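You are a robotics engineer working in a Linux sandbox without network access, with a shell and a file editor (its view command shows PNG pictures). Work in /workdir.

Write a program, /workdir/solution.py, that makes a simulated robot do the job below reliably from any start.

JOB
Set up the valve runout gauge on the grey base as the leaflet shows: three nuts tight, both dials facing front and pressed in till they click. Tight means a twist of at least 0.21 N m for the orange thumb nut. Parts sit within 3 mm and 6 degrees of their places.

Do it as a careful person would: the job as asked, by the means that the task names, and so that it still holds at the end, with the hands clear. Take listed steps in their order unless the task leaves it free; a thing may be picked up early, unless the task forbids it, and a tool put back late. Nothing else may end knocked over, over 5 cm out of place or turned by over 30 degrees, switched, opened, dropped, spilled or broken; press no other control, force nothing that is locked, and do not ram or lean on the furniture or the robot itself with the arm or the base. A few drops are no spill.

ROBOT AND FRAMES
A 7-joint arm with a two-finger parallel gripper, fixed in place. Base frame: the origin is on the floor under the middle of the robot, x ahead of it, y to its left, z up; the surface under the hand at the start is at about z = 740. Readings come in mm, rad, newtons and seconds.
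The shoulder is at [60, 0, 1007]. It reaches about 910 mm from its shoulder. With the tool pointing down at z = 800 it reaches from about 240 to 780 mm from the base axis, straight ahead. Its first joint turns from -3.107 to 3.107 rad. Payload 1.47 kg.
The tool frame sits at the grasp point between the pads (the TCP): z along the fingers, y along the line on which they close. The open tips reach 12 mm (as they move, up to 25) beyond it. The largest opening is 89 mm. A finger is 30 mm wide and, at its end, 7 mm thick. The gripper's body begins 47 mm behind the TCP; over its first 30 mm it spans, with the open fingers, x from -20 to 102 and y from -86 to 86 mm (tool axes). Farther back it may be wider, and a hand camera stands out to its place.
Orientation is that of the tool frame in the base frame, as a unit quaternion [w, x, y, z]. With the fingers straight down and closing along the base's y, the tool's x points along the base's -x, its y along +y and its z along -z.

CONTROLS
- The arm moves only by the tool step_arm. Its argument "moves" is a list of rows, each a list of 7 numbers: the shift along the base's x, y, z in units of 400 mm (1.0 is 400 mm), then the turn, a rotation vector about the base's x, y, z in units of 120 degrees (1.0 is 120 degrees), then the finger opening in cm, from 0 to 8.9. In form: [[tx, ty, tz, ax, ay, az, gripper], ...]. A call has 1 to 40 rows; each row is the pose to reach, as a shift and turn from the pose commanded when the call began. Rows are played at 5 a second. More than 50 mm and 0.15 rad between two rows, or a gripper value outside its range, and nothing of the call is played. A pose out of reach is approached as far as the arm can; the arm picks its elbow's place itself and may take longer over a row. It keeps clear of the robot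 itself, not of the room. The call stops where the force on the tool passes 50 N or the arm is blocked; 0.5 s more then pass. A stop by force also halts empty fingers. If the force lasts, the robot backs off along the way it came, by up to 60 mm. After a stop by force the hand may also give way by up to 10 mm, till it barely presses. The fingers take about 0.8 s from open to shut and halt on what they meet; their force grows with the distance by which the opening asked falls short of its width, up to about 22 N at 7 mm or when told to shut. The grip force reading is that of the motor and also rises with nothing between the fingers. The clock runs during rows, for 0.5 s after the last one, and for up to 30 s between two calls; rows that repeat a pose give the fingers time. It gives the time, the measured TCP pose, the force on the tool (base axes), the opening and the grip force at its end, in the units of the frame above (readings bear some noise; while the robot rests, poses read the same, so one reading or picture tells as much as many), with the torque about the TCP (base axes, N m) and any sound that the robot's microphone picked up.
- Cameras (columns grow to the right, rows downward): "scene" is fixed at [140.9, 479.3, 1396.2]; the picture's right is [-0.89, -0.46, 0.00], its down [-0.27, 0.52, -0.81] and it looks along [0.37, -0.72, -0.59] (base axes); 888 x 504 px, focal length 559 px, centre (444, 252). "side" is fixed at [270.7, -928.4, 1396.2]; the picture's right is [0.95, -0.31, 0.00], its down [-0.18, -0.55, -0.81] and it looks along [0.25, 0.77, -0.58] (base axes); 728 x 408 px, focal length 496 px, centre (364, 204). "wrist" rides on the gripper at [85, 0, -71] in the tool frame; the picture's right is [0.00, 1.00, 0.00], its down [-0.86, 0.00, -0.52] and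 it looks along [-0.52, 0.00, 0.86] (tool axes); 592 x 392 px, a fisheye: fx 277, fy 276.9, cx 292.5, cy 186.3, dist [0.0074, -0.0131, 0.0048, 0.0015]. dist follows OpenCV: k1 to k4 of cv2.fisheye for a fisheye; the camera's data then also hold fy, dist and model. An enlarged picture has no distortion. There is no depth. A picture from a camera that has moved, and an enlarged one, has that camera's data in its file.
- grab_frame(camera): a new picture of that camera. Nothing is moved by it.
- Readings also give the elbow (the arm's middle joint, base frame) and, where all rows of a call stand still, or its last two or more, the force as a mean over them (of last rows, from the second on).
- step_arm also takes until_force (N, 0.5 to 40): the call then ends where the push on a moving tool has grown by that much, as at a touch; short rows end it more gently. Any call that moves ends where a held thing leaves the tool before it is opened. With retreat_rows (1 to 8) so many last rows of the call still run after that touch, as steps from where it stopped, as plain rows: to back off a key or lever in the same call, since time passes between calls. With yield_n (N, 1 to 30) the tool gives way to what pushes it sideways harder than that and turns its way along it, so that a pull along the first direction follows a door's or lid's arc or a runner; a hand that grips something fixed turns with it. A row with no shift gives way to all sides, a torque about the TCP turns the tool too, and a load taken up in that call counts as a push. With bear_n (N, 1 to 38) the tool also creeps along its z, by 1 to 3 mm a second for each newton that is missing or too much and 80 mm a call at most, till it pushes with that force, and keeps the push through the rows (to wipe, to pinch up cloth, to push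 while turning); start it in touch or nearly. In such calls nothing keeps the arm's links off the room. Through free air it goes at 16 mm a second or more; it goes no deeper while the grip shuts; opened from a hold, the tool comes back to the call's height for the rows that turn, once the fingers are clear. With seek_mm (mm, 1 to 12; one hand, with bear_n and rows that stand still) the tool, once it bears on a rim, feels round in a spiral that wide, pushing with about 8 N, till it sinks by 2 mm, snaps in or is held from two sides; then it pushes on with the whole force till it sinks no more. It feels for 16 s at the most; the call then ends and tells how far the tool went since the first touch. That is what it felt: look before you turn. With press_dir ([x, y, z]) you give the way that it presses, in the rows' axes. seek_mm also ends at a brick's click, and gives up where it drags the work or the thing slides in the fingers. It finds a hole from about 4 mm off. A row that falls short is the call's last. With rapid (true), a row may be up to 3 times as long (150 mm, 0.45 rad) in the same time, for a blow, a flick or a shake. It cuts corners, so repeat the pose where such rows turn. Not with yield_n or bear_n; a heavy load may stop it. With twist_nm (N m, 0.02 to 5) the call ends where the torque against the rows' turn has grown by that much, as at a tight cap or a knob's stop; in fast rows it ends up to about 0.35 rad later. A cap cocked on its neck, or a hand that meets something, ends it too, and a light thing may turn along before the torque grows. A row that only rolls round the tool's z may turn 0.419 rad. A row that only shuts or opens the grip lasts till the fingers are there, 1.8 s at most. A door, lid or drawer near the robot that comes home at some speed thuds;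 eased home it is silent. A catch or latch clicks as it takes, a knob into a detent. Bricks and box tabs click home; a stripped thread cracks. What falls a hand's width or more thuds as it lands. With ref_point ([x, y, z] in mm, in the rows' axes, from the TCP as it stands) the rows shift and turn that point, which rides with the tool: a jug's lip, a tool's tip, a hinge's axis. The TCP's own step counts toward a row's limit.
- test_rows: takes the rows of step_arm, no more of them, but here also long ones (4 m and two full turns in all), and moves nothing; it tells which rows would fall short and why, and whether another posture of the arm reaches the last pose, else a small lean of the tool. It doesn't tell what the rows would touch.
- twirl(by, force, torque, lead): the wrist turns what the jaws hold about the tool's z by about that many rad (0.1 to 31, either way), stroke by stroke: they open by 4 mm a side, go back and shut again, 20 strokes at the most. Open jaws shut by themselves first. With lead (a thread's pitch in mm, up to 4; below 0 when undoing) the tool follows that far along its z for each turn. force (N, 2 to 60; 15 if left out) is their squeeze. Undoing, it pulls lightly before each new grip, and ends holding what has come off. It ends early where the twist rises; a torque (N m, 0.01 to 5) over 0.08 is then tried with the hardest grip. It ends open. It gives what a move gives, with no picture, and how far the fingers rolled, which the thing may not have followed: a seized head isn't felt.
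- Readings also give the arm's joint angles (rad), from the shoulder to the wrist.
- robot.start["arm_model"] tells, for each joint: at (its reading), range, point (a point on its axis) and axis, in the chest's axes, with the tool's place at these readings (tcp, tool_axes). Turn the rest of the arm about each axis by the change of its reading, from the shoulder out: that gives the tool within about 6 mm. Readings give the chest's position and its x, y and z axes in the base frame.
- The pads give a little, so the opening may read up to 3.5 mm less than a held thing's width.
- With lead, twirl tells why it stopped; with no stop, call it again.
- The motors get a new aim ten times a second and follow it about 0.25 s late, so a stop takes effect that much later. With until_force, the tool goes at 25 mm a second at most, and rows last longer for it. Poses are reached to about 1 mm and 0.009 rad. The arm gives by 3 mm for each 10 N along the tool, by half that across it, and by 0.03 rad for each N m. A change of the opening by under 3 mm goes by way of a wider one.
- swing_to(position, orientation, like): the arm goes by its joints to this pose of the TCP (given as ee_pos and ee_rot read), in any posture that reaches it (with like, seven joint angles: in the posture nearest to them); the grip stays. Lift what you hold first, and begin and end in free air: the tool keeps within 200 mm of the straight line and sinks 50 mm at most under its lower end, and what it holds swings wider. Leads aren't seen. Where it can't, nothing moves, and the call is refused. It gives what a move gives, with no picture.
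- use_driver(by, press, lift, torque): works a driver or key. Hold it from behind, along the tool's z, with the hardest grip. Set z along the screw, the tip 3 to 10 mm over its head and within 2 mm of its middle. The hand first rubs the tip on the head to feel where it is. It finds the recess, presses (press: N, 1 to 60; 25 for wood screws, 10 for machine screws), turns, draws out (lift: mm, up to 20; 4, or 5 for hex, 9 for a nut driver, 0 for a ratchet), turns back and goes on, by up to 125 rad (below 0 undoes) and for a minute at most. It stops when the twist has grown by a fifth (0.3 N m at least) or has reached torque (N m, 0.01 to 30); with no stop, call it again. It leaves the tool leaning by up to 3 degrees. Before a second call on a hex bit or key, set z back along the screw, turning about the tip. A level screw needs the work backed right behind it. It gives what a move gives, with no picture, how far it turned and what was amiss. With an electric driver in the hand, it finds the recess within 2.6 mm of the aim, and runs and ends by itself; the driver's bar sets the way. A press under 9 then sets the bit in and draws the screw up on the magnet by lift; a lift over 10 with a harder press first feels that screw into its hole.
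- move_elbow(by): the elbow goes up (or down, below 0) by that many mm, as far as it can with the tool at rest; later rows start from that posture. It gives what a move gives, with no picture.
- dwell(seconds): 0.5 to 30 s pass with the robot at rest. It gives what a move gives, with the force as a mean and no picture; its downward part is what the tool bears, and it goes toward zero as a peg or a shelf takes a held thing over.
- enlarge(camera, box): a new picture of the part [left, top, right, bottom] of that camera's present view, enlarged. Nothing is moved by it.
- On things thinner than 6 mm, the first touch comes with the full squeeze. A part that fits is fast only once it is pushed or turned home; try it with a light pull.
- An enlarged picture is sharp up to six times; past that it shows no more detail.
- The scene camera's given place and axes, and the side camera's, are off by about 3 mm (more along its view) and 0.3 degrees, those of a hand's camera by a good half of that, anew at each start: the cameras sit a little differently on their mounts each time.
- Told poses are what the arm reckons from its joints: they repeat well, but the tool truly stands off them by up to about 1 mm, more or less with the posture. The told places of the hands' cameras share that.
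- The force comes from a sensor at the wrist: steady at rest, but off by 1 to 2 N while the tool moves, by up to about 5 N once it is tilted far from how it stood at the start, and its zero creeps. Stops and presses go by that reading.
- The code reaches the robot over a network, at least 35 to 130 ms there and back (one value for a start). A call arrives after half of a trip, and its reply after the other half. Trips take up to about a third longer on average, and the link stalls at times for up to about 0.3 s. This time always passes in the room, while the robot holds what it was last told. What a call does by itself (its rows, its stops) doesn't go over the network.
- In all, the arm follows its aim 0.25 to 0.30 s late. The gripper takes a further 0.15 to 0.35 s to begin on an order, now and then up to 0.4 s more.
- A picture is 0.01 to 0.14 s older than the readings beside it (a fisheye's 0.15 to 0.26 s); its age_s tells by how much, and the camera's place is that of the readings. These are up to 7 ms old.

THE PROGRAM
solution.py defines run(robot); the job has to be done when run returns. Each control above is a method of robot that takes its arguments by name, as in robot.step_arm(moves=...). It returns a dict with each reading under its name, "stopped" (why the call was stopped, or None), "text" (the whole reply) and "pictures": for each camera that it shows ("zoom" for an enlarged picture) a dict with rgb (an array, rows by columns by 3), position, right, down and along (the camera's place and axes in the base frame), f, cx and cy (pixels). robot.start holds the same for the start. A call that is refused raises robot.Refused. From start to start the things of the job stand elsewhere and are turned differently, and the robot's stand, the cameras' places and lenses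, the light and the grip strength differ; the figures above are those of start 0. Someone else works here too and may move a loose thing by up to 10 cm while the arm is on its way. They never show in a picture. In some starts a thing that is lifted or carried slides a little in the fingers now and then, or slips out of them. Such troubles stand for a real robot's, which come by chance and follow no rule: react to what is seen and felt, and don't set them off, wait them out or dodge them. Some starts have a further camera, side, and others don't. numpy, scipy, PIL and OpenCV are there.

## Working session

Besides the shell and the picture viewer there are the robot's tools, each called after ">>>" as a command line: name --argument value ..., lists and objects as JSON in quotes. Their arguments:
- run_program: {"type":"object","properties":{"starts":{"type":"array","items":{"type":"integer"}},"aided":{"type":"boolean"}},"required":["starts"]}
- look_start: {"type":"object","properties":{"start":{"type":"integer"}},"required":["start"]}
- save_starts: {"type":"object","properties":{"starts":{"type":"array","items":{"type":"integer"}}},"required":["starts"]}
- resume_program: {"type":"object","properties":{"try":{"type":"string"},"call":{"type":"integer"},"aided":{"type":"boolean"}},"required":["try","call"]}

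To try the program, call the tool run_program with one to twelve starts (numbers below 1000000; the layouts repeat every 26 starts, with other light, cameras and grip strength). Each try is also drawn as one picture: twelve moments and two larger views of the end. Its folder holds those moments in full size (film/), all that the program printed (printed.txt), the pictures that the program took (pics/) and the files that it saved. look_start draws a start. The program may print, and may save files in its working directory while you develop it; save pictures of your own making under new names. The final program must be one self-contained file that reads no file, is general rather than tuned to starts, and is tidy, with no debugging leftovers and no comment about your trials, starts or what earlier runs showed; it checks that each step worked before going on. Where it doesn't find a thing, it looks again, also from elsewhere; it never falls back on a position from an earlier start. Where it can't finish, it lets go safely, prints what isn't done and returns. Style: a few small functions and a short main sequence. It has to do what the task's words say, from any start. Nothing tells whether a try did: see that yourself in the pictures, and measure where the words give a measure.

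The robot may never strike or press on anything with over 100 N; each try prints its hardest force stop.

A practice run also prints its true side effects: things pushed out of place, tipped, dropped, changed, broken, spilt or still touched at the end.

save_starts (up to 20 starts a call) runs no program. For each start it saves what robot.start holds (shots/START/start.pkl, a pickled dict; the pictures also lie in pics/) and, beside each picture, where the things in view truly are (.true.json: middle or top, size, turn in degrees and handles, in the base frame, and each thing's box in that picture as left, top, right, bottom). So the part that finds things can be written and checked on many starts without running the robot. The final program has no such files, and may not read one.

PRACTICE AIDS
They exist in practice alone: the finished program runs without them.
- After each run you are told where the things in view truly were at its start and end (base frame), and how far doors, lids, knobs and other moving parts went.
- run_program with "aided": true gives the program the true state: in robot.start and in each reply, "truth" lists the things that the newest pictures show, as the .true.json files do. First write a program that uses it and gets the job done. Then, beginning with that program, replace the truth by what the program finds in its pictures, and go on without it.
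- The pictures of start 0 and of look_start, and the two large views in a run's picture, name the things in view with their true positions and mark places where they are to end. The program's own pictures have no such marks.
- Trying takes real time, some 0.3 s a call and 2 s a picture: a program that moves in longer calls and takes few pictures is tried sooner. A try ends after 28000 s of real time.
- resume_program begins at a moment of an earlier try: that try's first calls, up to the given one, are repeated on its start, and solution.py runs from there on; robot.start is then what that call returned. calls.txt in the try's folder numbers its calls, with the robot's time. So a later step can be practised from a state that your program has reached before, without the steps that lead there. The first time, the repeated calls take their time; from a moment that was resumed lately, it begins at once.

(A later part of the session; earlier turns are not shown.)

View /tmp/a.png

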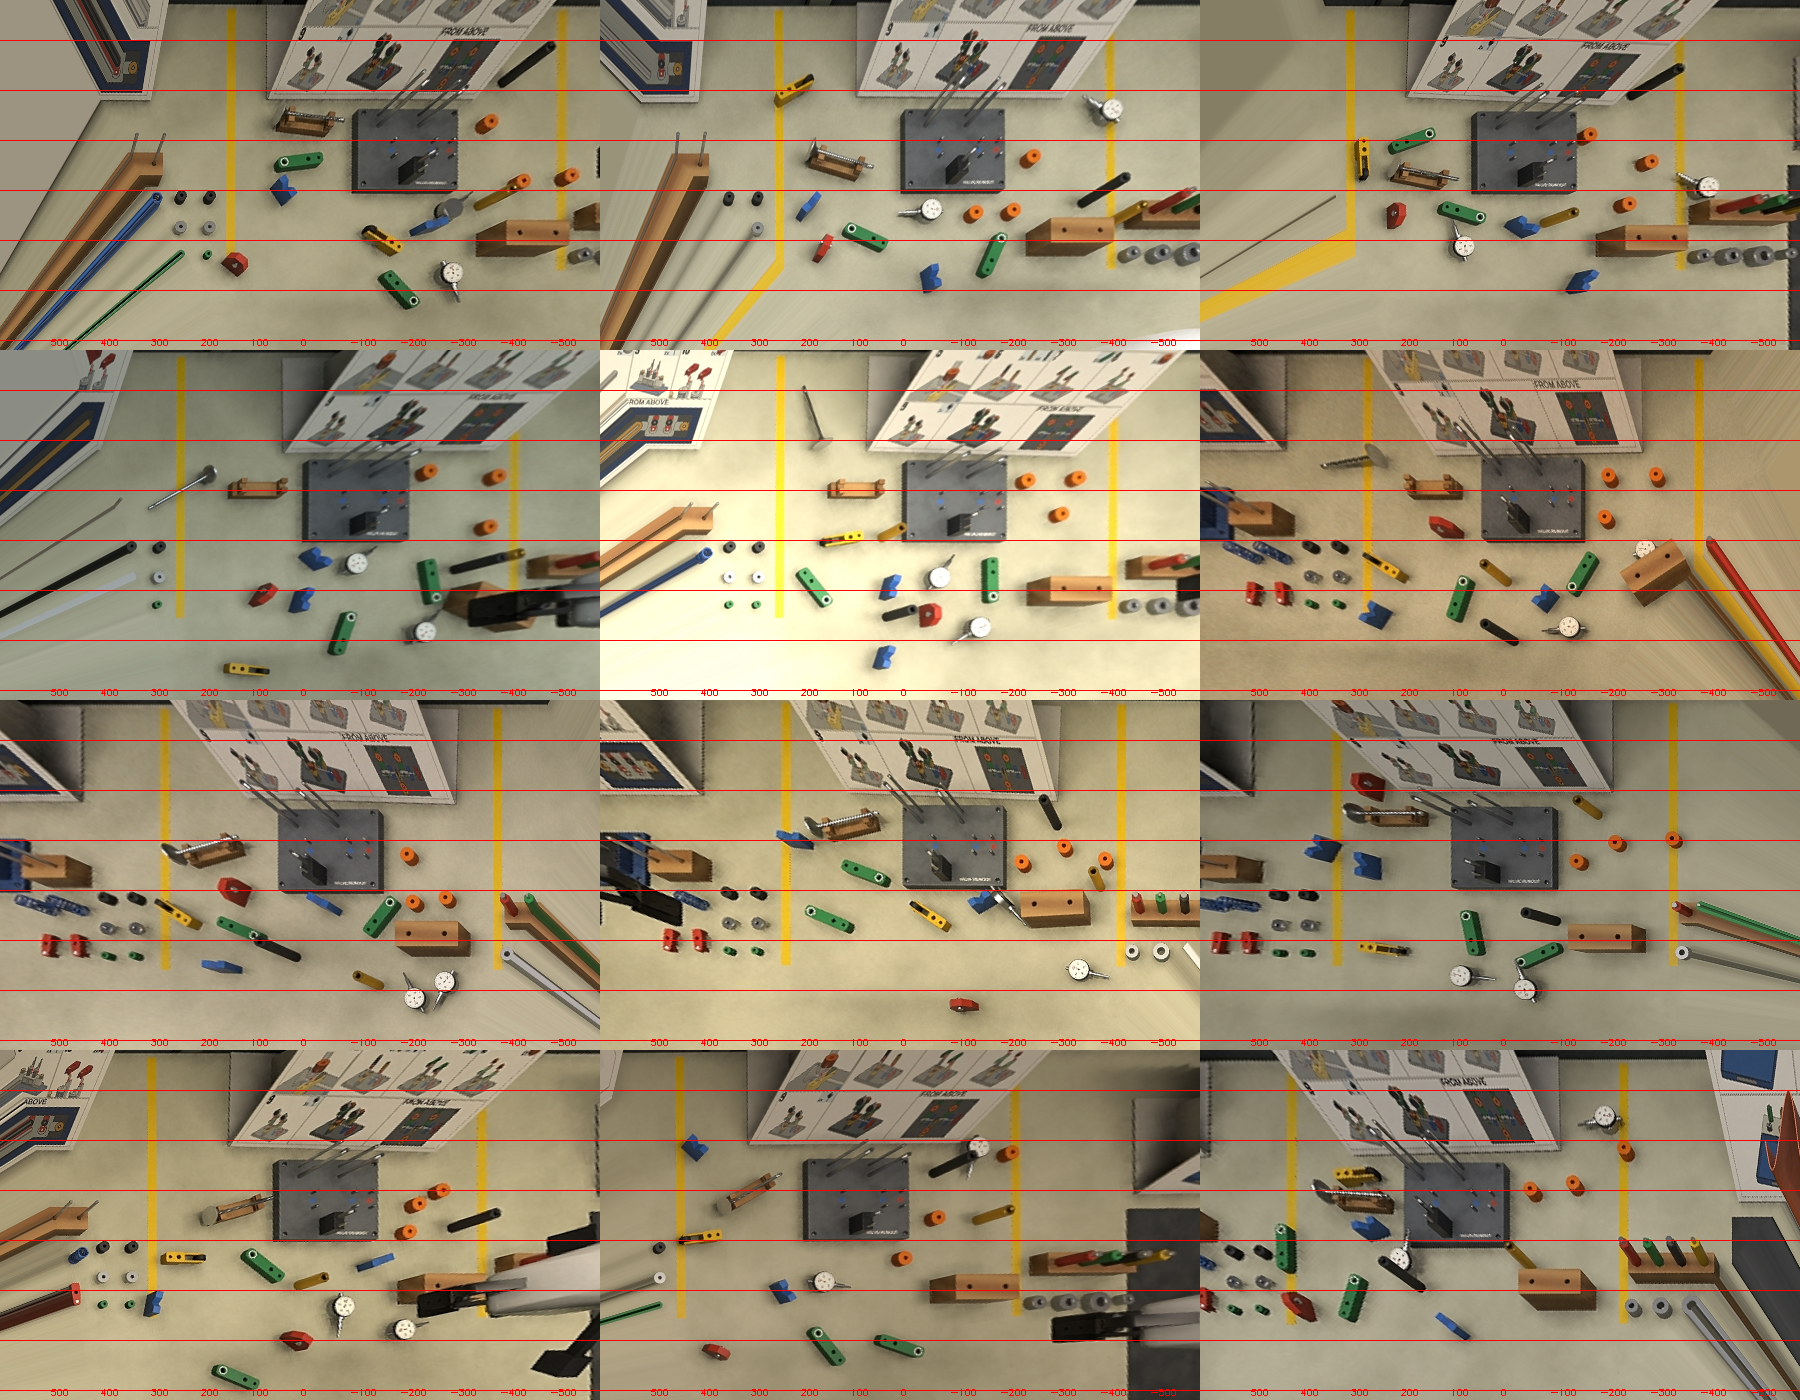

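```bash
cd /workdir && cat src/a_geom.py src/b_things.py
```

```text
"""Builds the valve runout gauge from the loose parts on the bench, in the leaflet's order.

Every thing is a union of convex solids. Its pose is found by fitting the solids' edges to
pictures of the hand camera, on the bench as well as in the hand. Lengths are in mm, poses
are 4 x 4 matrices in the robot's base frame.
"""
import itertools
import math

import cv2
import numpy as np
from scipy.spatial import ConvexHull, cKDTree
from scipy.spatial.transform import Rotation

X, Y, Z = np.eye(3)
inv, norm = np.linalg.inv, np.linalg.norm


# ---------------------------------------------------------------- poses and shapes

def shift(*offset):
    T = np.eye(4)
    T[:3, 3] = np.hstack(offset)
    return T


def turn(axis, degrees):
    T = np.eye(4)
    T[:3, :3] = cv2.Rodrigues(np.asarray(axis, float) * math.radians(degrees))[0]
    return T


def apply(T, points):
    return np.asarray(points, float) @ T[:3, :3].T + T[:3, 3]


def rotvec(T):
    return Rotation.from_matrix(T[:3, :3]).as_rotvec()


def nudged(T, delta):
    """T shifted by delta[:3] and turned about its own origin by the vector delta[3:]."""
    moved = shift(T[:3, 3] + delta[:3])
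    moved[:3, :3] = cv2.Rodrigues(np.asarray(delta[3:], float))[0] @ T[:3, :3]
    return moved


def difference(A, B):
    """The delta that nudges B into A."""
    return np.r_[A[:3, 3] - B[:3, 3], rotvec(A @ inv(B))]


def box(xs, ys, zs, corner=0):
    """Corner points of a box whose upright edges may be rounded."""
    arc = np.radians(np.arange(0, 91, 15))
    outline = [(x - sx * corner * (1 - math.cos(a)), y - sy * corner * (1 - math.sin(a)))
               for x, sx in zip(xs, (-1, 1)) for y, sy in zip(ys, (-1, 1)) for a in arc]
    return np.array([(x, y, z) for x, y in outline for z in zs], float)


def slab(outline, ys):
    """Corner points of an outline in x and z that is drawn out along y."""
    return np.array([(x, y, z) for x, z in outline for y in ys], float)


def circle(centre, axis, radius, count=None):
    count = count or (16 if radius < 6 else 32)
    angle = (np.arange(count) + 0.5) * 2 * np.pi / count
    u, v = np.roll(axis, 1), np.roll(axis, 2)
    return centre + radius * (1 + 3.3 / count ** 2) * (
        np.outer(np.cos(angle), u) + np.outer(np.sin(angle), v))


def rod(foot, axis, *profile):
    """Corner points of a turned piece, given as (height, radius) pairs."""
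    count = 16 if max(r for _, r in profile) < 6 else 32
    return np.vstack([circle(np.add(foot, h * axis), axis, r, count) for h, r in profile])


class Shape:
    """Convex solids and circular marks (centre, normal, radius), sampled along their edges."""

    def __init__(self, solids, marks=(), spacing=2.5):
        self.hulls = [ConvexHull(points) for points in solids]
        self.planes = [np.unique(h.equations.round(5), axis=0) for h in self.hulls]
        self.corners = [h.points[h.vertices] for h in self.hulls]
        rows = []
        for hull in self.hulls:
            for a, b, n1, n2 in self.hull_edges(hull):
                count = max(1, round(norm(b - a) / spacing))
                weight, crease = norm(b - a) / count / spacing, n1 @ n2 < 0.8
                rows += [np.r_[a + (b - a) * (k + 0.5) / count, (b - a) / norm(b - a), n1, n2,
                               weight, crease] for k in range(count)]
        rows = np.array(rows)
        rows = rows[sum(self.depth(p, rows[:, :3]) < 0.02 for p in self.planes) < 2]
        for centre, normal, radius in marks:
            points = circle(centre, normal, radius, 16)
            points = centre + (points - centre) * radius / norm(points[0] - centre)
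            rows = np.vstack([rows] + [np.r_[p, np.cross(normal, p - centre) / radius, normal,
                                             normal, 1, 1] for p in points])
        self.points, self.tangents, self.left, self.right = np.split(rows[:, :12], 4, axis=1)
        self.weights, self.creases = rows[:, 12], rows[:, 13] > 0
        self.vertices = np.vstack(self.corners)
        self.centre = (self.vertices.min(0) + self.vertices.max(0)) / 2
        self.radius = norm(self.vertices - self.centre, axis=1).max()

    @staticmethod
    def hull_edges(hull):
        for i, near in enumerate(hull.neighbors):
            for j in near[near > i]:
                n1, n2 = hull.equations[i, :3], hull.equations[j, :3]
                if n1 @ n2 < 0.9999:
                    a, b = hull.points[np.intersect1d(hull.simplices[i], hull.simplices[j])]
                    yield a, b, n1, n2

    @staticmethod
    def depth(planes, points):
        return (points @ planes[:, :3].T + planes[:, 3]).max(1)

    def hides(self, eye, points, margin=-0.1):
        """Whether the shape, grown by margin, lies between eye and each point (own frame)."""
        hidden = np.zeros(len(points), bool)
        for planes in self.planes:
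            start = planes[:, :3] @ eye + planes[:, 3] - margin
            slope = (points - eye) @ planes[:, :3].T
            cut = -start / np.where(abs(slope) < 1e-9, 1e-9, slope)
            enter = np.where(slope < 0, cut, 0).max(1)
            leave = np.where(slope >= 0, cut, 1).min(1)
            hidden |= enter < leave
        return hidden

    def outline(self, eye):
        """Indices of the edge samples that show from eye (own frame)."""
        sight = eye - self.points
        a, b = (sight * self.left).sum(1) > 0, (sight * self.right).sum(1) > 0
        shown = np.flatnonzero((a != b) | (a & self.creases))
        return shown[~self.hides(eye, self.points[shown])]


# ---------------------------------------------------------------- the things of the job

def pin(x, y, bottom, top, radius, bevel=1.0):
    return rod((x, y, 0), Z, (bottom, radius), (top - bevel, radius), (top, radius - bevel))


def both_halves(outline, ys):
    return [slab([(side * x, z) for x, z in outline], ys) for side in (-1, 1)]


BENCH = 740.0
PLATE = np.vstack([box((-77 + i, 83 - i), (-134 + i, 66 - i), (-d, d - 16), 1.8 - i)
                   for i, d in ((0, 1.75), (0.23, 0.88), (0.88, 0.23), (1.75, 0))])
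SHAPES = {
    "base": Shape(
        [PLATE, box((-70, -36), (-32.5, -13.5), (0, 29.7)),
         pin(-63, -23, 29.7, 44, 3), pin(-46, -23, 29.7, 59.5, 4),
         pin(48, 27, 0, 92, 4), pin(69, 27, 0, 83, 3),
         pin(48, -54, 0, 78, 4), pin(69, -54, 0, 69, 3)]
        + [pin(x, y, 0, 12, 3) for x in (-15, 15) for y in (0, -80, -115)]
        + [pin(x, y, 0, 2, 4.5, 0) for x in (-67, 73) for y in (-124, 56)],
        [((0, y, 0.3), Z, 5) for y in (0, -80, -115)]),
    "leaflet": Shape([apply(turn(Y, 25), box((0, 3), (-185, 185), (0, 295)))], spacing=8),
    "holder": Shape([box((-24, 24), (-60, 60), (0, 46), 1.5)],
                    [((0, y, z), Z, r) for y in (-34, 34) for z, r in ((46, 5.6), (45, 4.5))]),
    "rest": Shape([box((-14, 14), (-50, 50), (0, 14), 1)]
                  + [box(xs, ys, (14, 27), 1) for xs in ((-13, -4), (4, 13))
                     for ys in ((-50, -38), (32, 44))]),
    "vee": Shape(both_halves([(0, 0), (22, 0), (22, 30), (9, 30), (0, 21)], (-7, 7))),
    "stop": Shape([slab([(-22, 0), (22, 0), (22, 24), (10, 38), (-10, 38), (-22, 24)], (-7, 7)),
                   rod((0, 0, 26), Y, (-11.5, 4), (-10.5, 5), (10.5, 5), (11.5, 4))]),
    "valve": Shape([rod((0, 0, 0), Y, (-65, 3.5), (47.5, 3.5)),
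                    rod((0, 0, 0), Y, (47.5, 3.5), (55, 6.3)),
                    rod((0, 0, 0), Y, (55, 6.3), (61, 15), (62.6, 18), (63.6, 18), (65, 17))]),
    "roller": Shape([box((-25, 12), (-10, 10), (0, 18), 4.3),
                     box((11, 51), (5.6, 9.1), (6.8, 17)), box((11, 51), (-9.1, -5.6), (6.8, 17)),
                     rod((46, 0, 11), Y, (-4.9, 11), (4.9, 11))],
                    [((x, 0, z), n, r) for x, r in ((0, 4.5), (-17, 3.5))
                     for z, n in ((18, Z), (0, -Z))]),
    "nut": Shape([rod((0, 0, 0), Z, (0, 14), (16, 14))],
                 [((0, 0, 16), Z, 4.2), ((0, 0, 0), -Z, 4.2)]),
    "black": Shape([rod((0, 0, 0), Z, (0, 10), (66, 10))], [((0, 0, 66), Z, 6)]),
    "brass": Shape([rod((0, 0, 0), Z, (0, 10), (52, 10))], [((0, 0, 52), Z, 6)]),
    "arm": Shape([box((-60, 30), (-11, 11), (0, 14), 7)],
                 [((x, 0, z), n, r) for x, r in ((0, 4.5), (21, 3.5)) for z, n in ((14, Z), (0, -Z))]
                 + [((-48, 0, 14), Z, 8), ((-48, 0, 14), Z, 6), ((-48, 0, 0), -Z, 4.5)]),
    "dial": Shape([rod((0, 0, 0), X, (-9, 20.3), (-8.3, 21), (-5, 21)),
                   rod((0, 0, 0), X, (-5, 19.2), (8.2, 19.2)),
                   rod((0, 0, 0), Z, (-25, 7), (-17, 7)), rod((0, 0, 0), Z, (19, 3), (29, 3)),
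                   rod((0, 0, 0), Z, (-48.4, 2), (-44.8, 4), (-25, 4)),
                   rod((0, 0, 0), Z, (-61, 1), (-59, 2), (-48.4, 2))],
                  [((-9, 0, 0), -X, 19.3)]),
}
```

```bash
cd /workdir && cat src/c_vision.py dev/dv.py dev/ld.py dev/draw.py dev/lib1.py && ls -R runs | head -50
```

```text
# ---------------------------------------------------------------- pictures

class View:
    """An undistorted picture, the camera's pose and the pose of the tool that carried it."""

    def __init__(self, picture, tool, mount_error=np.eye(4)):
        self.rgb, self.tool = picture["rgb"], tool
        self.f, self.centre = picture["f"], np.array([picture["cx"], picture["cy"]]) - 0.5
        self.told = shift(picture["position"])
        axes = np.column_stack([picture[k] for k in ("right", "down", "along")])
        self.told[:3, :3] = Rotation.from_matrix(axes).as_matrix()
        self.pose = self.told @ mount_error
        self.size = np.array(self.rgb.shape[1::-1])
        self.log = np.log(cv2.GaussianBlur(self.rgb.astype(np.float32), (0, 0), 1.0) + 25)

    def project(self, points):
        local = apply(inv(self.pose), points)
        depth = np.maximum(local[..., 2:], 1)
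        return self.centre + self.f * local[..., :2] / depth, depth[..., 0]

    def inside(self, pixels, border=2):
        return ((pixels > border) & (pixels < self.size - 1 - border)).all(-1)


def sample(image, pixels):
    pixels = pixels.astype(np.float32)
    return cv2.remap(image, pixels[..., 0], pixels[..., 1], cv2.INTER_LINEAR,
                     borderMode=cv2.BORDER_REPLICATE)


def edge_offsets(view, shape, T, reach, blockers):
    """Searches the picture across each visible edge sample, for reach mm to both sides.

    Returns per sample: how a nudge of T moves it across its edge, the offsets and strengths
    of the picture's edges there, its weight and the size of a pixel.
    """
    eye = view.pose[:3, 3]
    shown = shape.outline(apply(inv(T), eye))
    points = apply(T, shape.points[shown])
    keep = view.inside(view.project(points)[0])
    for other, place in blockers:
        keep[keep] = ~other.hides(apply(inv(place), eye), apply(inv(place), points[keep]), 0.3)
    shown, points = shown[keep], points[keep]
    if len(shown) < 8:
        return None
    tangents = shape.tangents[shown] @ T[:3, :3].T
    across = np.cross(tangents, points - eye)
    seen_length = norm(across, axis=1) / norm(points - eye, axis=1)
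    across /= norm(across, axis=1, keepdims=True)
    pixels, depth = view.project(points)
    along = view.project(points + tangents * 0.1)[0] - pixels
    normal = along[:, ::-1] * (1, -1) / (norm(along, axis=1, keepdims=True) + 1e-9)
    pixel = 0.1 / ((view.project(points + across * 0.1)[0] - pixels) * normal).sum(1)
    count = int(np.clip(reach / np.median(abs(pixel)), 3, 60)) + 2
    steps = np.arange(-count, count + 1)
    lines = pixels[:, None] + steps[:, None] * normal[:, None]
    beside = normal[:, None, ::-1] * (1.5, -1.5)
    profile = sum(sample(view.log, lines + k * beside) for k in (-1, 0, 1)) / 3
    slope = norm(profile[:, 2:] - profile[:, :-2], axis=2) / 2
    a, b, c = slope[:, :-2], slope[:, 1:-1], slope[:, 2:]
    peak = (b > a) & (b >= c)
    offsets = steps[2:-2] + np.where(peak, (a - c) / np.minimum(2 * (a - 2 * b + c), -1e-9), 0)
    strength = peak * np.clip((b - 0.012) / (b + 0.03), 0, 1)
    motion = np.c_[across, np.cross(points - T[:3, 3], across)]
    return motion, offsets * pixel[:, None], strength, shape.weights[shown] * seen_length, abs(pixel)


def fit(shape, guess, views, spread, blockers=(), reaches=(5, 2.5, 1.2, 0.8), axes=np.eye(4)):
    """Moves the shape from guess till its edges lie on those of the pictures.

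    spread holds how far it may shift along (mm) and turn about (degrees) the given axes.
    Returns the pose and the share of its visible edges that the pictures bear out.
    """
    frame = np.kron(np.eye(2), axes[:3, :3])
    prior = frame @ np.diag(np.r_[spread[:3], np.radians(spread[3:])] ** -2.0) @ frame.T
    T, share = guess, 0.0
    for reach in reaches:
        found = [f for f in (edge_offsets(v, shape, T, reach, blockers) for v in views) if f]
        if not found:
            return guess, 0.0
        away, delta = difference(T, guess), np.zeros(6)
        for blur in np.linspace(0.6, 0.25, 6) * reach:
            matrix, vector, borne = prior.copy(), -prior @ away, []
            for motion, offsets, strength, weight, pixel in found:
                width = np.maximum(blur, np.maximum(1.2 * pixel, 0.3))[:, None]
                odds = strength * np.exp(-0.5 * ((offsets - (motion @ delta)[:, None]) / width) ** 2)
                total = odds.sum(1) + 1e-9
                support = total / (total + 0.15)
                trust = weight * support / (3 * width[:, 0]) ** 2
                matrix += motion.T @ (motion * trust[:, None])
                vector += motion.T @ (trust * (odds * offsets).sum(1) / total)
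                borne.append((weight @ np.minimum(total / 0.3, 1), weight.sum()))
            delta = np.linalg.solve(matrix, vector)
        T, share = nudged(T, delta), np.divide(*np.sum(borne, axis=0))
    return T, share
import sys,glob,json,time,pickle
sys.path.insert(0,'/workdir/dev')
from ld import load
def lib(*names):
    g={}
    exec(''.join(open(f).read() for f in names),g); return g
import json,cv2,numpy as np
def load(f):
    f=f.replace('.png','')
    c=json.load(open(f+'.json')); c={k:(np.array(v) if isinstance(v,list) else v) for k,v in c.items()}
    c['rgb']=cv2.imread(f+'.png')[:,:,::-1].copy(); return c
def ray(c,u,v):
    d=c['along']+(u-c['cx'])/c['f']*c['right']+(v-c['cy'])/c['f']*c['down']; return d/np.linalg.norm(d)
def onz(c,u,v,z):
    d=ray(c,u,v); return c['position']+d*(z-c['position'][2])/d[2]
def tri(obs):
    A=np.zeros((3,3));b=np.zeros(3)
    for c,u,v in obs:
        d=ray(c,u,v);M=np.eye(3)-np.outer(d,d);A+=M;b+=M@c['position']
    p=np.linalg.solve(A,b)
    return p,max(np.linalg.norm(np.cross(p-c['position'],ray(c,u,v))) for c,u,v in obs)

def overlay(v,items,crop=None,scale=1,col=(0,255,0)):
    im=cv2.resize(v.rgb[:,:,::-1],None,fx=scale,fy=scale,interpolation=cv2.INTER_CUBIC).copy(); allp=[]
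    for S,T in items:
        i=S.outline(apply(inv(T),v.pose[:3,3])); uv=(v.project(apply(T,S.points[i]))[0]+.5)*scale-.5; allp.append(uv)
        for p in uv[(abs(uv)<5000).all(1)]: cv2.circle(im,(int(p[0]*16),int(p[1]*16)),10,col,-1,cv2.LINE_AA,4)
    if crop:
        p=np.vstack(allp); c=(p.min(0)+p.max(0))/2
        im=cv2.getRectSubPix(im,crop,(float(c[0]),float(c[1])))
    return im
def grid(ims,cols,out):
    h,w=ims[0].shape[:2]; ims=[cv2.resize(i,(w,h)) for i in ims]
    while len(ims)%cols: ims.append(np.zeros_like(ims[0]))
    cv2.imwrite(out,np.vstack([np.hstack(ims[i:i+cols]) for i in range(0,len(ims),cols)]))
def show(T):
    return '%s %s'%(np.round(T[:3,3],2),np.round(Rotation.from_matrix(T[:3,:3]).as_euler('ZYX',degrees=True),2))
import numpy as np, cv2, math
from scipy.spatial.transform import Rotation as Rot
DOWN=np.array([[-1.,0,0],[0,1,0],[0,0,-1]])
def rz(d): return Rot.from_euler('z',d,degrees=True).as_matrix()
def ry(d): return Rot.from_euler('y',d,degrees=True).as_matrix()
def rx(d): return Rot.from_euler('x',d,degrees=True).as_matrix()
def q2R(q): return Rot.from_quat([q[1],q[2],q[3],q[0]]).as_matrix()
SH=np.array([60,0,1007.])
def wrist(p,R):
    q=p-247*R[:,2]-SH; e=q-(q@R[:,2])*R[:,2]; e/=np.linalg.norm(e)
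    return np.linalg.norm(q-76*e), math.atan2(-e@R[:,1],e@R[:,0])
class Arm:
    def __init__(s,robot):
        s.r=robot; s.take(robot.start); s.g=min(8.9,robot.start['finger_gap']/10)
    def take(s,r):
        s.last=r; s.p=np.array(r['ee_pos'],float); s.R=q2R(r['ee_rot']); s.q=np.array(r['joint angles']); return r
    def go(s,p=None,R=None,g=None,step=45,astep=0.14,hold=0,unwind=True,**kw):
        p=s.p if p is None else np.array(p,float); R=s.R if R is None else R; g=s.g if g is None else g
        dp=p-s.p; rv=Rot.from_matrix(R@s.R.T).as_rotvec()
        w=np.unwrap([wrist(s.p+dp*t,Rot.from_rotvec(rv*t).as_matrix()@s.R)[1] for t in np.linspace(0,1,12)])
        end=w[-1]+2*np.pi*round((s.q[6]-w[0])/(2*np.pi))
        extra=-2*np.pi*np.sign(end) if abs(end)>np.pi+.05 and unwind else 0
        path=lambda t:Rot.from_rotvec(rv*t)*Rot.from_rotvec(s.R[:,2]*extra*t)
        ang=max((path(t+.05)*path(t).inv()).magnitude() for t in np.arange(0,1,.05))*20
        n=int(max(1,np.ceil(np.linalg.norm(dp)/step),np.ceil(ang/astep)))
        ts=[k/n for k in range(1,n+1)]+[1]*hold; t0=0
        for i in range(0,len(ts),40):
            rows=[[float(x) for x in list(dp*(t-t0)/400)+list((path(t)*path(t0).inv()).as_rotvec()/math.radians(120))+[g]] for t in ts[i:i+40]]
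            t0=ts[i:i+40][-1]
            r=s.r.step_arm(moves=rows,**kw)
        s.take(r); s.g=g
        e=np.linalg.norm(s.p-p)
        print('go',np.round(p,1),'err',np.round(s.p-p,2),np.round(np.degrees(Rot.from_matrix(s.R@R.T).as_rotvec()),2),'q',s.q,'w',np.round(wrist(p,R),2),r['stopped'],r['contact_force'],r['finger_gap'])
        return r
CAMP=np.array([85.,0,-71])
def proj(c,P):
    d=np.atleast_2d(P)-c['position']; x,y,z=d@c['right'],d@c['down'],d@c['along']
    if c.get('model')=='fisheye':
        r=np.hypot(x,y)+1e-9; th=np.arctan2(r,z); k=c['dist']; t2=th*th
        td=th*(1+t2*(k[0]+t2*(k[1]+t2*(k[2]+t2*k[3]))))
        return np.stack([c['cx']+c['f']*td*x/r,c['cy']+c['fy']*td*y/r],-1)
    return np.stack([c['cx']+c['f']*x/z,c['cy']+c['f']*y/z],-1)
def zoom_c(robot,half,v=186):
    return robot.enlarge(camera='wrist',box=[int(292-half),int(v-half*.662),int(292+half),int(v+half*.662)])
def cam_pose(P,dist,yaw,tilt):
    R=rz(yaw)@ry(-tilt)@DOWN
    along=R@np.array([-0.517,0,0.856])
    return np.array(P,float)-dist*along-R@CAMP,R
runs:
001_start0
003_start0
004_start0
005_start0
006_start0

runs/001_start0:
calls.txt
film
film.png
pics
printed.txt
solution.py

runs/001_start0/film:
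00_0s.png
01_0s.png
02_0s.png
03_0s.png
04_0s.png
05_0s.png
06_1s.png
07_1s.png
08_1s.png
09_1s.png
10_1s.png
11_1s.png

runs/001_start0/pics:
000_scene.json
000_scene.png
000_side.json
000_side.png
000_wrist.json
000_wrist.png
001_zoom.json
001_zoom.png
002_zoom.json
002_zoom.png
003_zoom.json
003_zoom.png
004_zoom.json
004_zoom.png
005_zoom.json
005_zoom.png
006_zoom.json
006_zoom.png
007_zoom.json
007_zoom.png
```

View /workdir/start0/pics/000_scene.png

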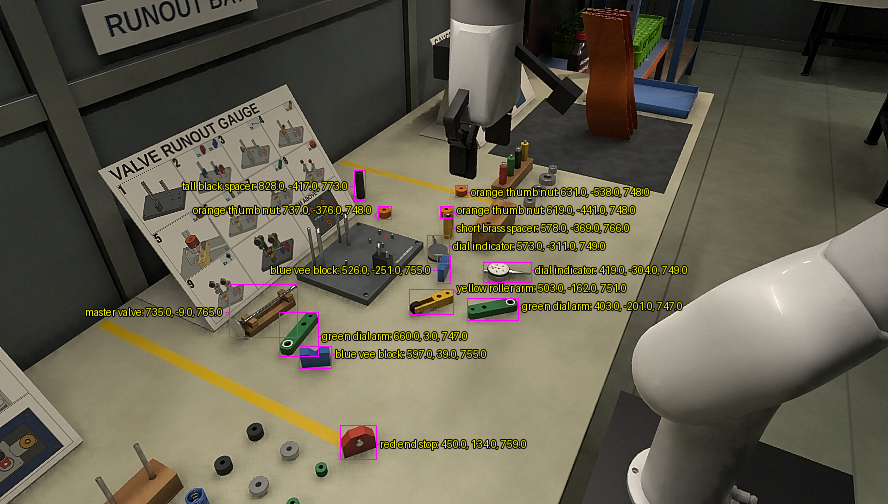

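```bash
cd /workdir && cat solution.py; ls runs/005_start0/pics runs/006_start0/pics | tr '\n' ' '; cat shots/0/pics/000_scene.true.json | head -c 3000; ls shots/0 shots/0/pics
```

```text
import numpy as np, cv2, math
from scipy.spatial.transform import Rotation as Rot
DOWN=np.array([[-1.,0,0],[0,1,0],[0,0,-1]])
def rz(d): return Rot.from_euler('z',d,degrees=True).as_matrix()
def ry(d): return Rot.from_euler('y',d,degrees=True).as_matrix()
def rx(d): return Rot.from_euler('x',d,degrees=True).as_matrix()
def q2R(q): return Rot.from_quat([q[1],q[2],q[3],q[0]]).as_matrix()
SH=np.array([60,0,1007.])
def wrist(p,R):
    q=p-247*R[:,2]-SH; e=q-(q@R[:,2])*R[:,2]; e/=np.linalg.norm(e)
    return np.linalg.norm(q-76*e), math.atan2(-e@R[:,1],e@R[:,0])
class Arm:
    def __init__(s,robot):
        s.r=robot; s.take(robot.start); s.g=min(8.9,robot.start['finger_gap']/10)
    def take(s,r):
        s.last=r; s.p=np.array(r['ee_pos'],float); s.R=q2R(r['ee_rot']); s.q=np.array(r['joint angles']); return r
    def go(s,p=None,R=None,g=None,step=45,astep=0.14,hold=0,unwind=True,**kw):
        p=s.p if p is None else np.array(p,float); R=s.R if R is None else R; g=s.g if g is None else g
        dp=p-s.p; rv=Rot.from_matrix(R@s.R.T).as_rotvec()
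        w=np.unwrap([wrist(s.p+dp*t,Rot.from_rotvec(rv*t).as_matrix()@s.R)[1] for t in np.linspace(0,1,12)])
        end=w[-1]+2*np.pi*round((s.q[6]-w[0])/(2*np.pi))
        extra=-2*np.pi*np.sign(end) if abs(end)>np.pi+.05 and unwind else 0
        path=lambda t:Rot.from_rotvec(rv*t)*Rot.from_rotvec(s.R[:,2]*extra*t)
        ang=max((path(t+.05)*path(t).inv()).magnitude() for t in np.arange(0,1,.05))*20
        n=int(max(1,np.ceil(np.linalg.norm(dp)/step),np.ceil(ang/astep)))
        ts=[k/n for k in range(1,n+1)]+[1]*hold; t0=0
        for i in range(0,len(ts),40):
            rows=[[float(x) for x in list(dp*(t-t0)/400)+list((path(t)*path(t0).inv()).as_rotvec()/math.radians(120))+[g]] for t in ts[i:i+40]]
            t0=ts[i:i+40][-1]
            r=s.r.step_arm(moves=rows,**kw)
        s.take(r); s.g=g
        e=np.linalg.norm(s.p-p)
        print('go',np.round(p,1),'err',np.round(s.p-p,2),np.round(np.degrees(Rot.from_matrix(s.R@R.T).as_rotvec()),2),'q',s.q,'w',np.round(wrist(p,R),2),r['stopped'],r['contact_force'],r['finger_gap'])
        return r
CAMP=np.array([85.,0,-71])
def proj(c,P):
    d=np.atleast_2d(P)-c['position']; x,y,z=d@c['right'],d@c['down'],d@c['along']
    if c.get('model')=='fisheye':
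        r=np.hypot(x,y)+1e-9; th=np.arctan2(r,z); k=c['dist']; t2=th*th
        td=th*(1+t2*(k[0]+t2*(k[1]+t2*(k[2]+t2*k[3]))))
        return np.stack([c['cx']+c['f']*td*x/r,c['cy']+c['fy']*td*y/r],-1)
    return np.stack([c['cx']+c['f']*x/z,c['cy']+c['f']*y/z],-1)
def zoom_c(robot,half,v=186):
    return robot.enlarge(camera='wrist',box=[int(292-half),int(v-half*.662),int(292+half),int(v+half*.662)])
def cam_pose(P,dist,yaw,tilt):
    R=rz(yaw)@ry(-tilt)@DOWN
    along=R@np.array([-0.517,0,0.856])
    return np.array(P,float)-dist*along-R@CAMP,R
def run(robot):
    import builtins
    a=Arm(robot)
    c=robot.start['pictures']['scene']
    P=c['position']+620*c['along']
    def shot(half=150):
        u,v=proj(c,a.p-60*a.R[:,2])[0]; robot.enlarge(camera='scene',box=[int(u-half),int(v-half*.9),int(u+half),int(v+half*.9)])
        print('POSE',a.last['ee_pos'],a.last['ee_rot'],a.last['finger_gap'])
    z=c['down']; x=c['along']; R=np.column_stack([x,np.cross(z,x),z]); R=Rot.from_matrix(R).as_matrix()
    a.go(P,R,hold=3); shot(110)
    for g in (5.0,2.0):
        a.go(g=g,hold=6); shot(110)
    a.go(P,R@rz(90),hold=3); shot()
    a.go(g=8.9,hold=5)
    def view(P,d,yaw,tilt,halves):
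        p,R=cam_pose(P,d,yaw,tilt)
        a.go([p[0],p[1],max(p[2],940)],R); a.go(p,R,hold=4)
        for h in halves: zoom_c(robot,h)
        a.go([p[0],p[1],max(p[2],940)],R)
    a.go([500,-200,1000],DOWN)
    for P,d,yaw,tilt in (([690,-200,790],250,0,0),([690,-200,790],250,-60,0),([690,-200,790],250,60,0),([690,-200,790],250,-10,30),([690,-200,790],260,-90,20),([690,-200,790],260,90,20),([690,-200,790],250,-10,-12)):
        view(P,d,yaw,tilt,[120])
        for u,v in ((232,140),(352,140),(232,240),(352,240)): robot.enlarge(camera='wrist',box=[u-62,v-62,u+62,v+62])
    view([735,-9,765],230,-7,-10,[85]); view([735,-9,765],240,-7,40,[85])
runs/005_start0/pics: 000_scene.json 000_scene.png 000_side.json 000_side.png 000_wrist.json 000_wrist.png 005_zoom.json 005_zoom.png 009_zoom.json 009_zoom.png 015_zoom.json 015_zoom.png 020_zoom.json 020_zoom.png 025_zoom.json 025_zoom.png 029_zoom.json 029_zoom.png 034_zoom.json 034_zoom.png 039_zoom.json 039_zoom.png 044_zoom.json 044_zoom.png 049_zoom.json 049_zoom.png 054_zoom.json 054_zoom.png 059_zoom.json 059_zoom.png 064_zoom.json 064_zoom.png 069_zoom.json 069_zoom.png 074_zoom.json 074_zoom.png 079_zoom.json 079_zoom.png 084_zoom.json 084_zoom.png 089_zoom.json 089_zoom.png 093_zoom.json 093_zoom.png 099_zoom.json 099_zoom.png 104_zoom.json 104_zoom.png 108_zoom.json 108_zoom.png 113_zoom.json 113_zoom.png 117_zoom.json 117_zoom.png 122_zoom.json 122_zoom.png 127_zoom.json 127_zoom.png 131_zoom.json 131_zoom.png 136_zoom.json 136_zoom.png 141_zoom.json 141_zoom.png 145_zoom.json 145_zoom.png 150_zoom.json 150_zoom.png 154_zoom.json 154_zoom.png  runs/006_start0/pics: 000_scene.json 000_scene.png 000_side.json 000_side.png 000_wrist.json 000_wrist.png 002_zoom.json 002_zoom.png 005_zoom.json 005_zoom.png 007_zoom.json 007_zoom.png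 010_zoom.json 010_zoom.png 016_zoom.json 016_zoom.png 018_zoom.json 018_zoom.png 019_zoom.json 019_zoom.png 020_zoom.json 020_zoom.png 021_zoom.json 021_zoom.png 025_zoom.json 025_zoom.png 027_zoom.json 027_zoom.png 028_zoom.json 028_zoom.png 029_zoom.json 029_zoom.png 030_zoom.json 030_zoom.png 034_zoom.json 034_zoom.png 036_zoom.json 036_zoom.png 037_zoom.json 037_zoom.png 038_zoom.json 038_zoom.png 039_zoom.json 039_zoom.png 043_zoom.json 043_zoom.png 045_zoom.json 045_zoom.png 046_zoom.json 046_zoom.png 047_zoom.json 047_zoom.png 048_zoom.json 048_zoom.png 052_zoom.json 052_zoom.png 054_zoom.json 054_zoom.png 055_zoom.json 055_zoom.png 056_zoom.json 056_zoom.png 057_zoom.json 057_zoom.png 061_zoom.json 061_zoom.png 063_zoom.json 063_zoom.png 064_zoom.json 064_zoom.png 065_zoom.json 065_zoom.png 066_zoom.json 066_zoom.png 070_zoom.json 070_zoom.png 072_zoom.json 072_zoom.png 073_zoom.json 073_zoom.png 074_zoom.json 074_zoom.png 075_zoom.json 075_zoom.png 080_zoom.json 080_zoom.png 085_zoom.json 085_zoom.png {"time_s": 0.0, "things": [{"name": "blue vee block", "centre": [526.0, -251.0, 755.0], "size": [14.0, 44.0, 30.0], "yaw": 14.0, "tilt": 0, "foot_top_z": [740.0, 770.0], "box": [437, 255, 450, 283]}, {"name": "blue vee block", "centre": [597.0, 39.0, 755.0], "size": [14.0, 44.0, 30.0], "yaw": -56.0, "tilt": 0, "foot_top_z": [740.0, 770.0], "box": [299, 346, 331, 368]}, {"name": "red end stop", "centre": [450.0, 134.0, 759.0], "size": [23.0, 44.0, 38.0], "yaw": 141.0, "tilt": 0, "foot_top_z": [740.0, 778.0], "box": [340, 425, 376, 459]}, {"name": "master valve", "centre": [735.0, -9.0, 765.0], "size": [130.0, 36.0, 36.0], "yaw": -97.0, "tilt": 0, "foot_top_z": [747.0, 783.0], "box": [229, 284, 297, 337]}, {"name": "yellow roller arm", "centre": [503.0, -162.0, 751.0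], "size": [20.0, 82.0, 22.0], "yaw": -33.0, "tilt": 0, "foot_top_z": [740.0, 762.0], "box": [409, 289, 453, 314]}, {"name": "tall black spacer", "centre": [828.0, -417.0, 773.0], "size": [20.0, 20.0, 66.0], "yaw": 65.0, "tilt": 0, "foot_top_z": [740.0, 806.0], "box": [354, 170, 365, 200]}, {"name": "green dial arm", "centre": [403.0, -201.0, 747.0], "size": [22.0, 90.0, 14.0], "yaw": -47.0, "tilt": 0, "foot_top_z": [740.0, 754.0], "box": [467, 298, 518, 320]}, {"name": "short brass spacer", "centre": [578.0, -369.0, 766.0], "size": [20.0, 20.0, 52.0], "yaw": 35.0, "tilt": 0, "foot_top_z": [740.0, 792.0], "box": [443, 213, 453, 239]}, {"name": "green dial arm", "centre": [660.0, 3.0, 747.0], "size": [22.0, 90.0, 14.0], "yaw": -173.0, "tilt": 0, "foot_top_z": [740.0, 754.0], "box": [279, 312, 318, 356]}, {"name": "dial indicator", "centre": [573.0, -311.0, 749.0], "size": [42.0, 18.0, 90.0], "yaw": -142.0, "tilt": 90, "foot_top_z": [740.0, 758.0], "box": [427, 235, 449, 263]}, {"name": "dial indicator", "centre": [419.0, -304.0, 749.0], "size": [42.0, 18.0, 90.0], "yaw": -66.0, "tilt": 90, "foot_top_z": [740.0, 758.0], "box": [483, 262, 531, 282]}, {"name": "orange thumb nut", "centre": [737.0, -376.0, 748.0], "size": [28.0, 28.0, 16.0], "yaw": -145.0, "tilt": 0, "foot_top_z": [740.0, 756.0], "box": [378, 206, 391, 219]}, {"name": "orange thumb nut", "centre": [619.0, -441.0, 748.0], "size": [28.0, 28.0, 16.0], "yaw": 99.0, "tilt": 0, "foot_top_z": [740.0, 756.0], "box": [440, 206, 453, 218]}, {"name": "orange thumb nut", "centre": [631.0, -538.0, 748.0], "size": [28.0, 28.0, 16.0], "yaw": 80.0, "tilt": 0, "foot_top_z": [740.0, 756.0], "box": [455, 185, 467, 197]}]}shots/0:
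pics
start.pkl

shots/0/pics:
000_scene.json
000_scene.png
000_scene.true.json
000_side.json
000_side.png
000_side.true.json
000_wrist.json
000_wrist.png
000_wrist.true.json
```

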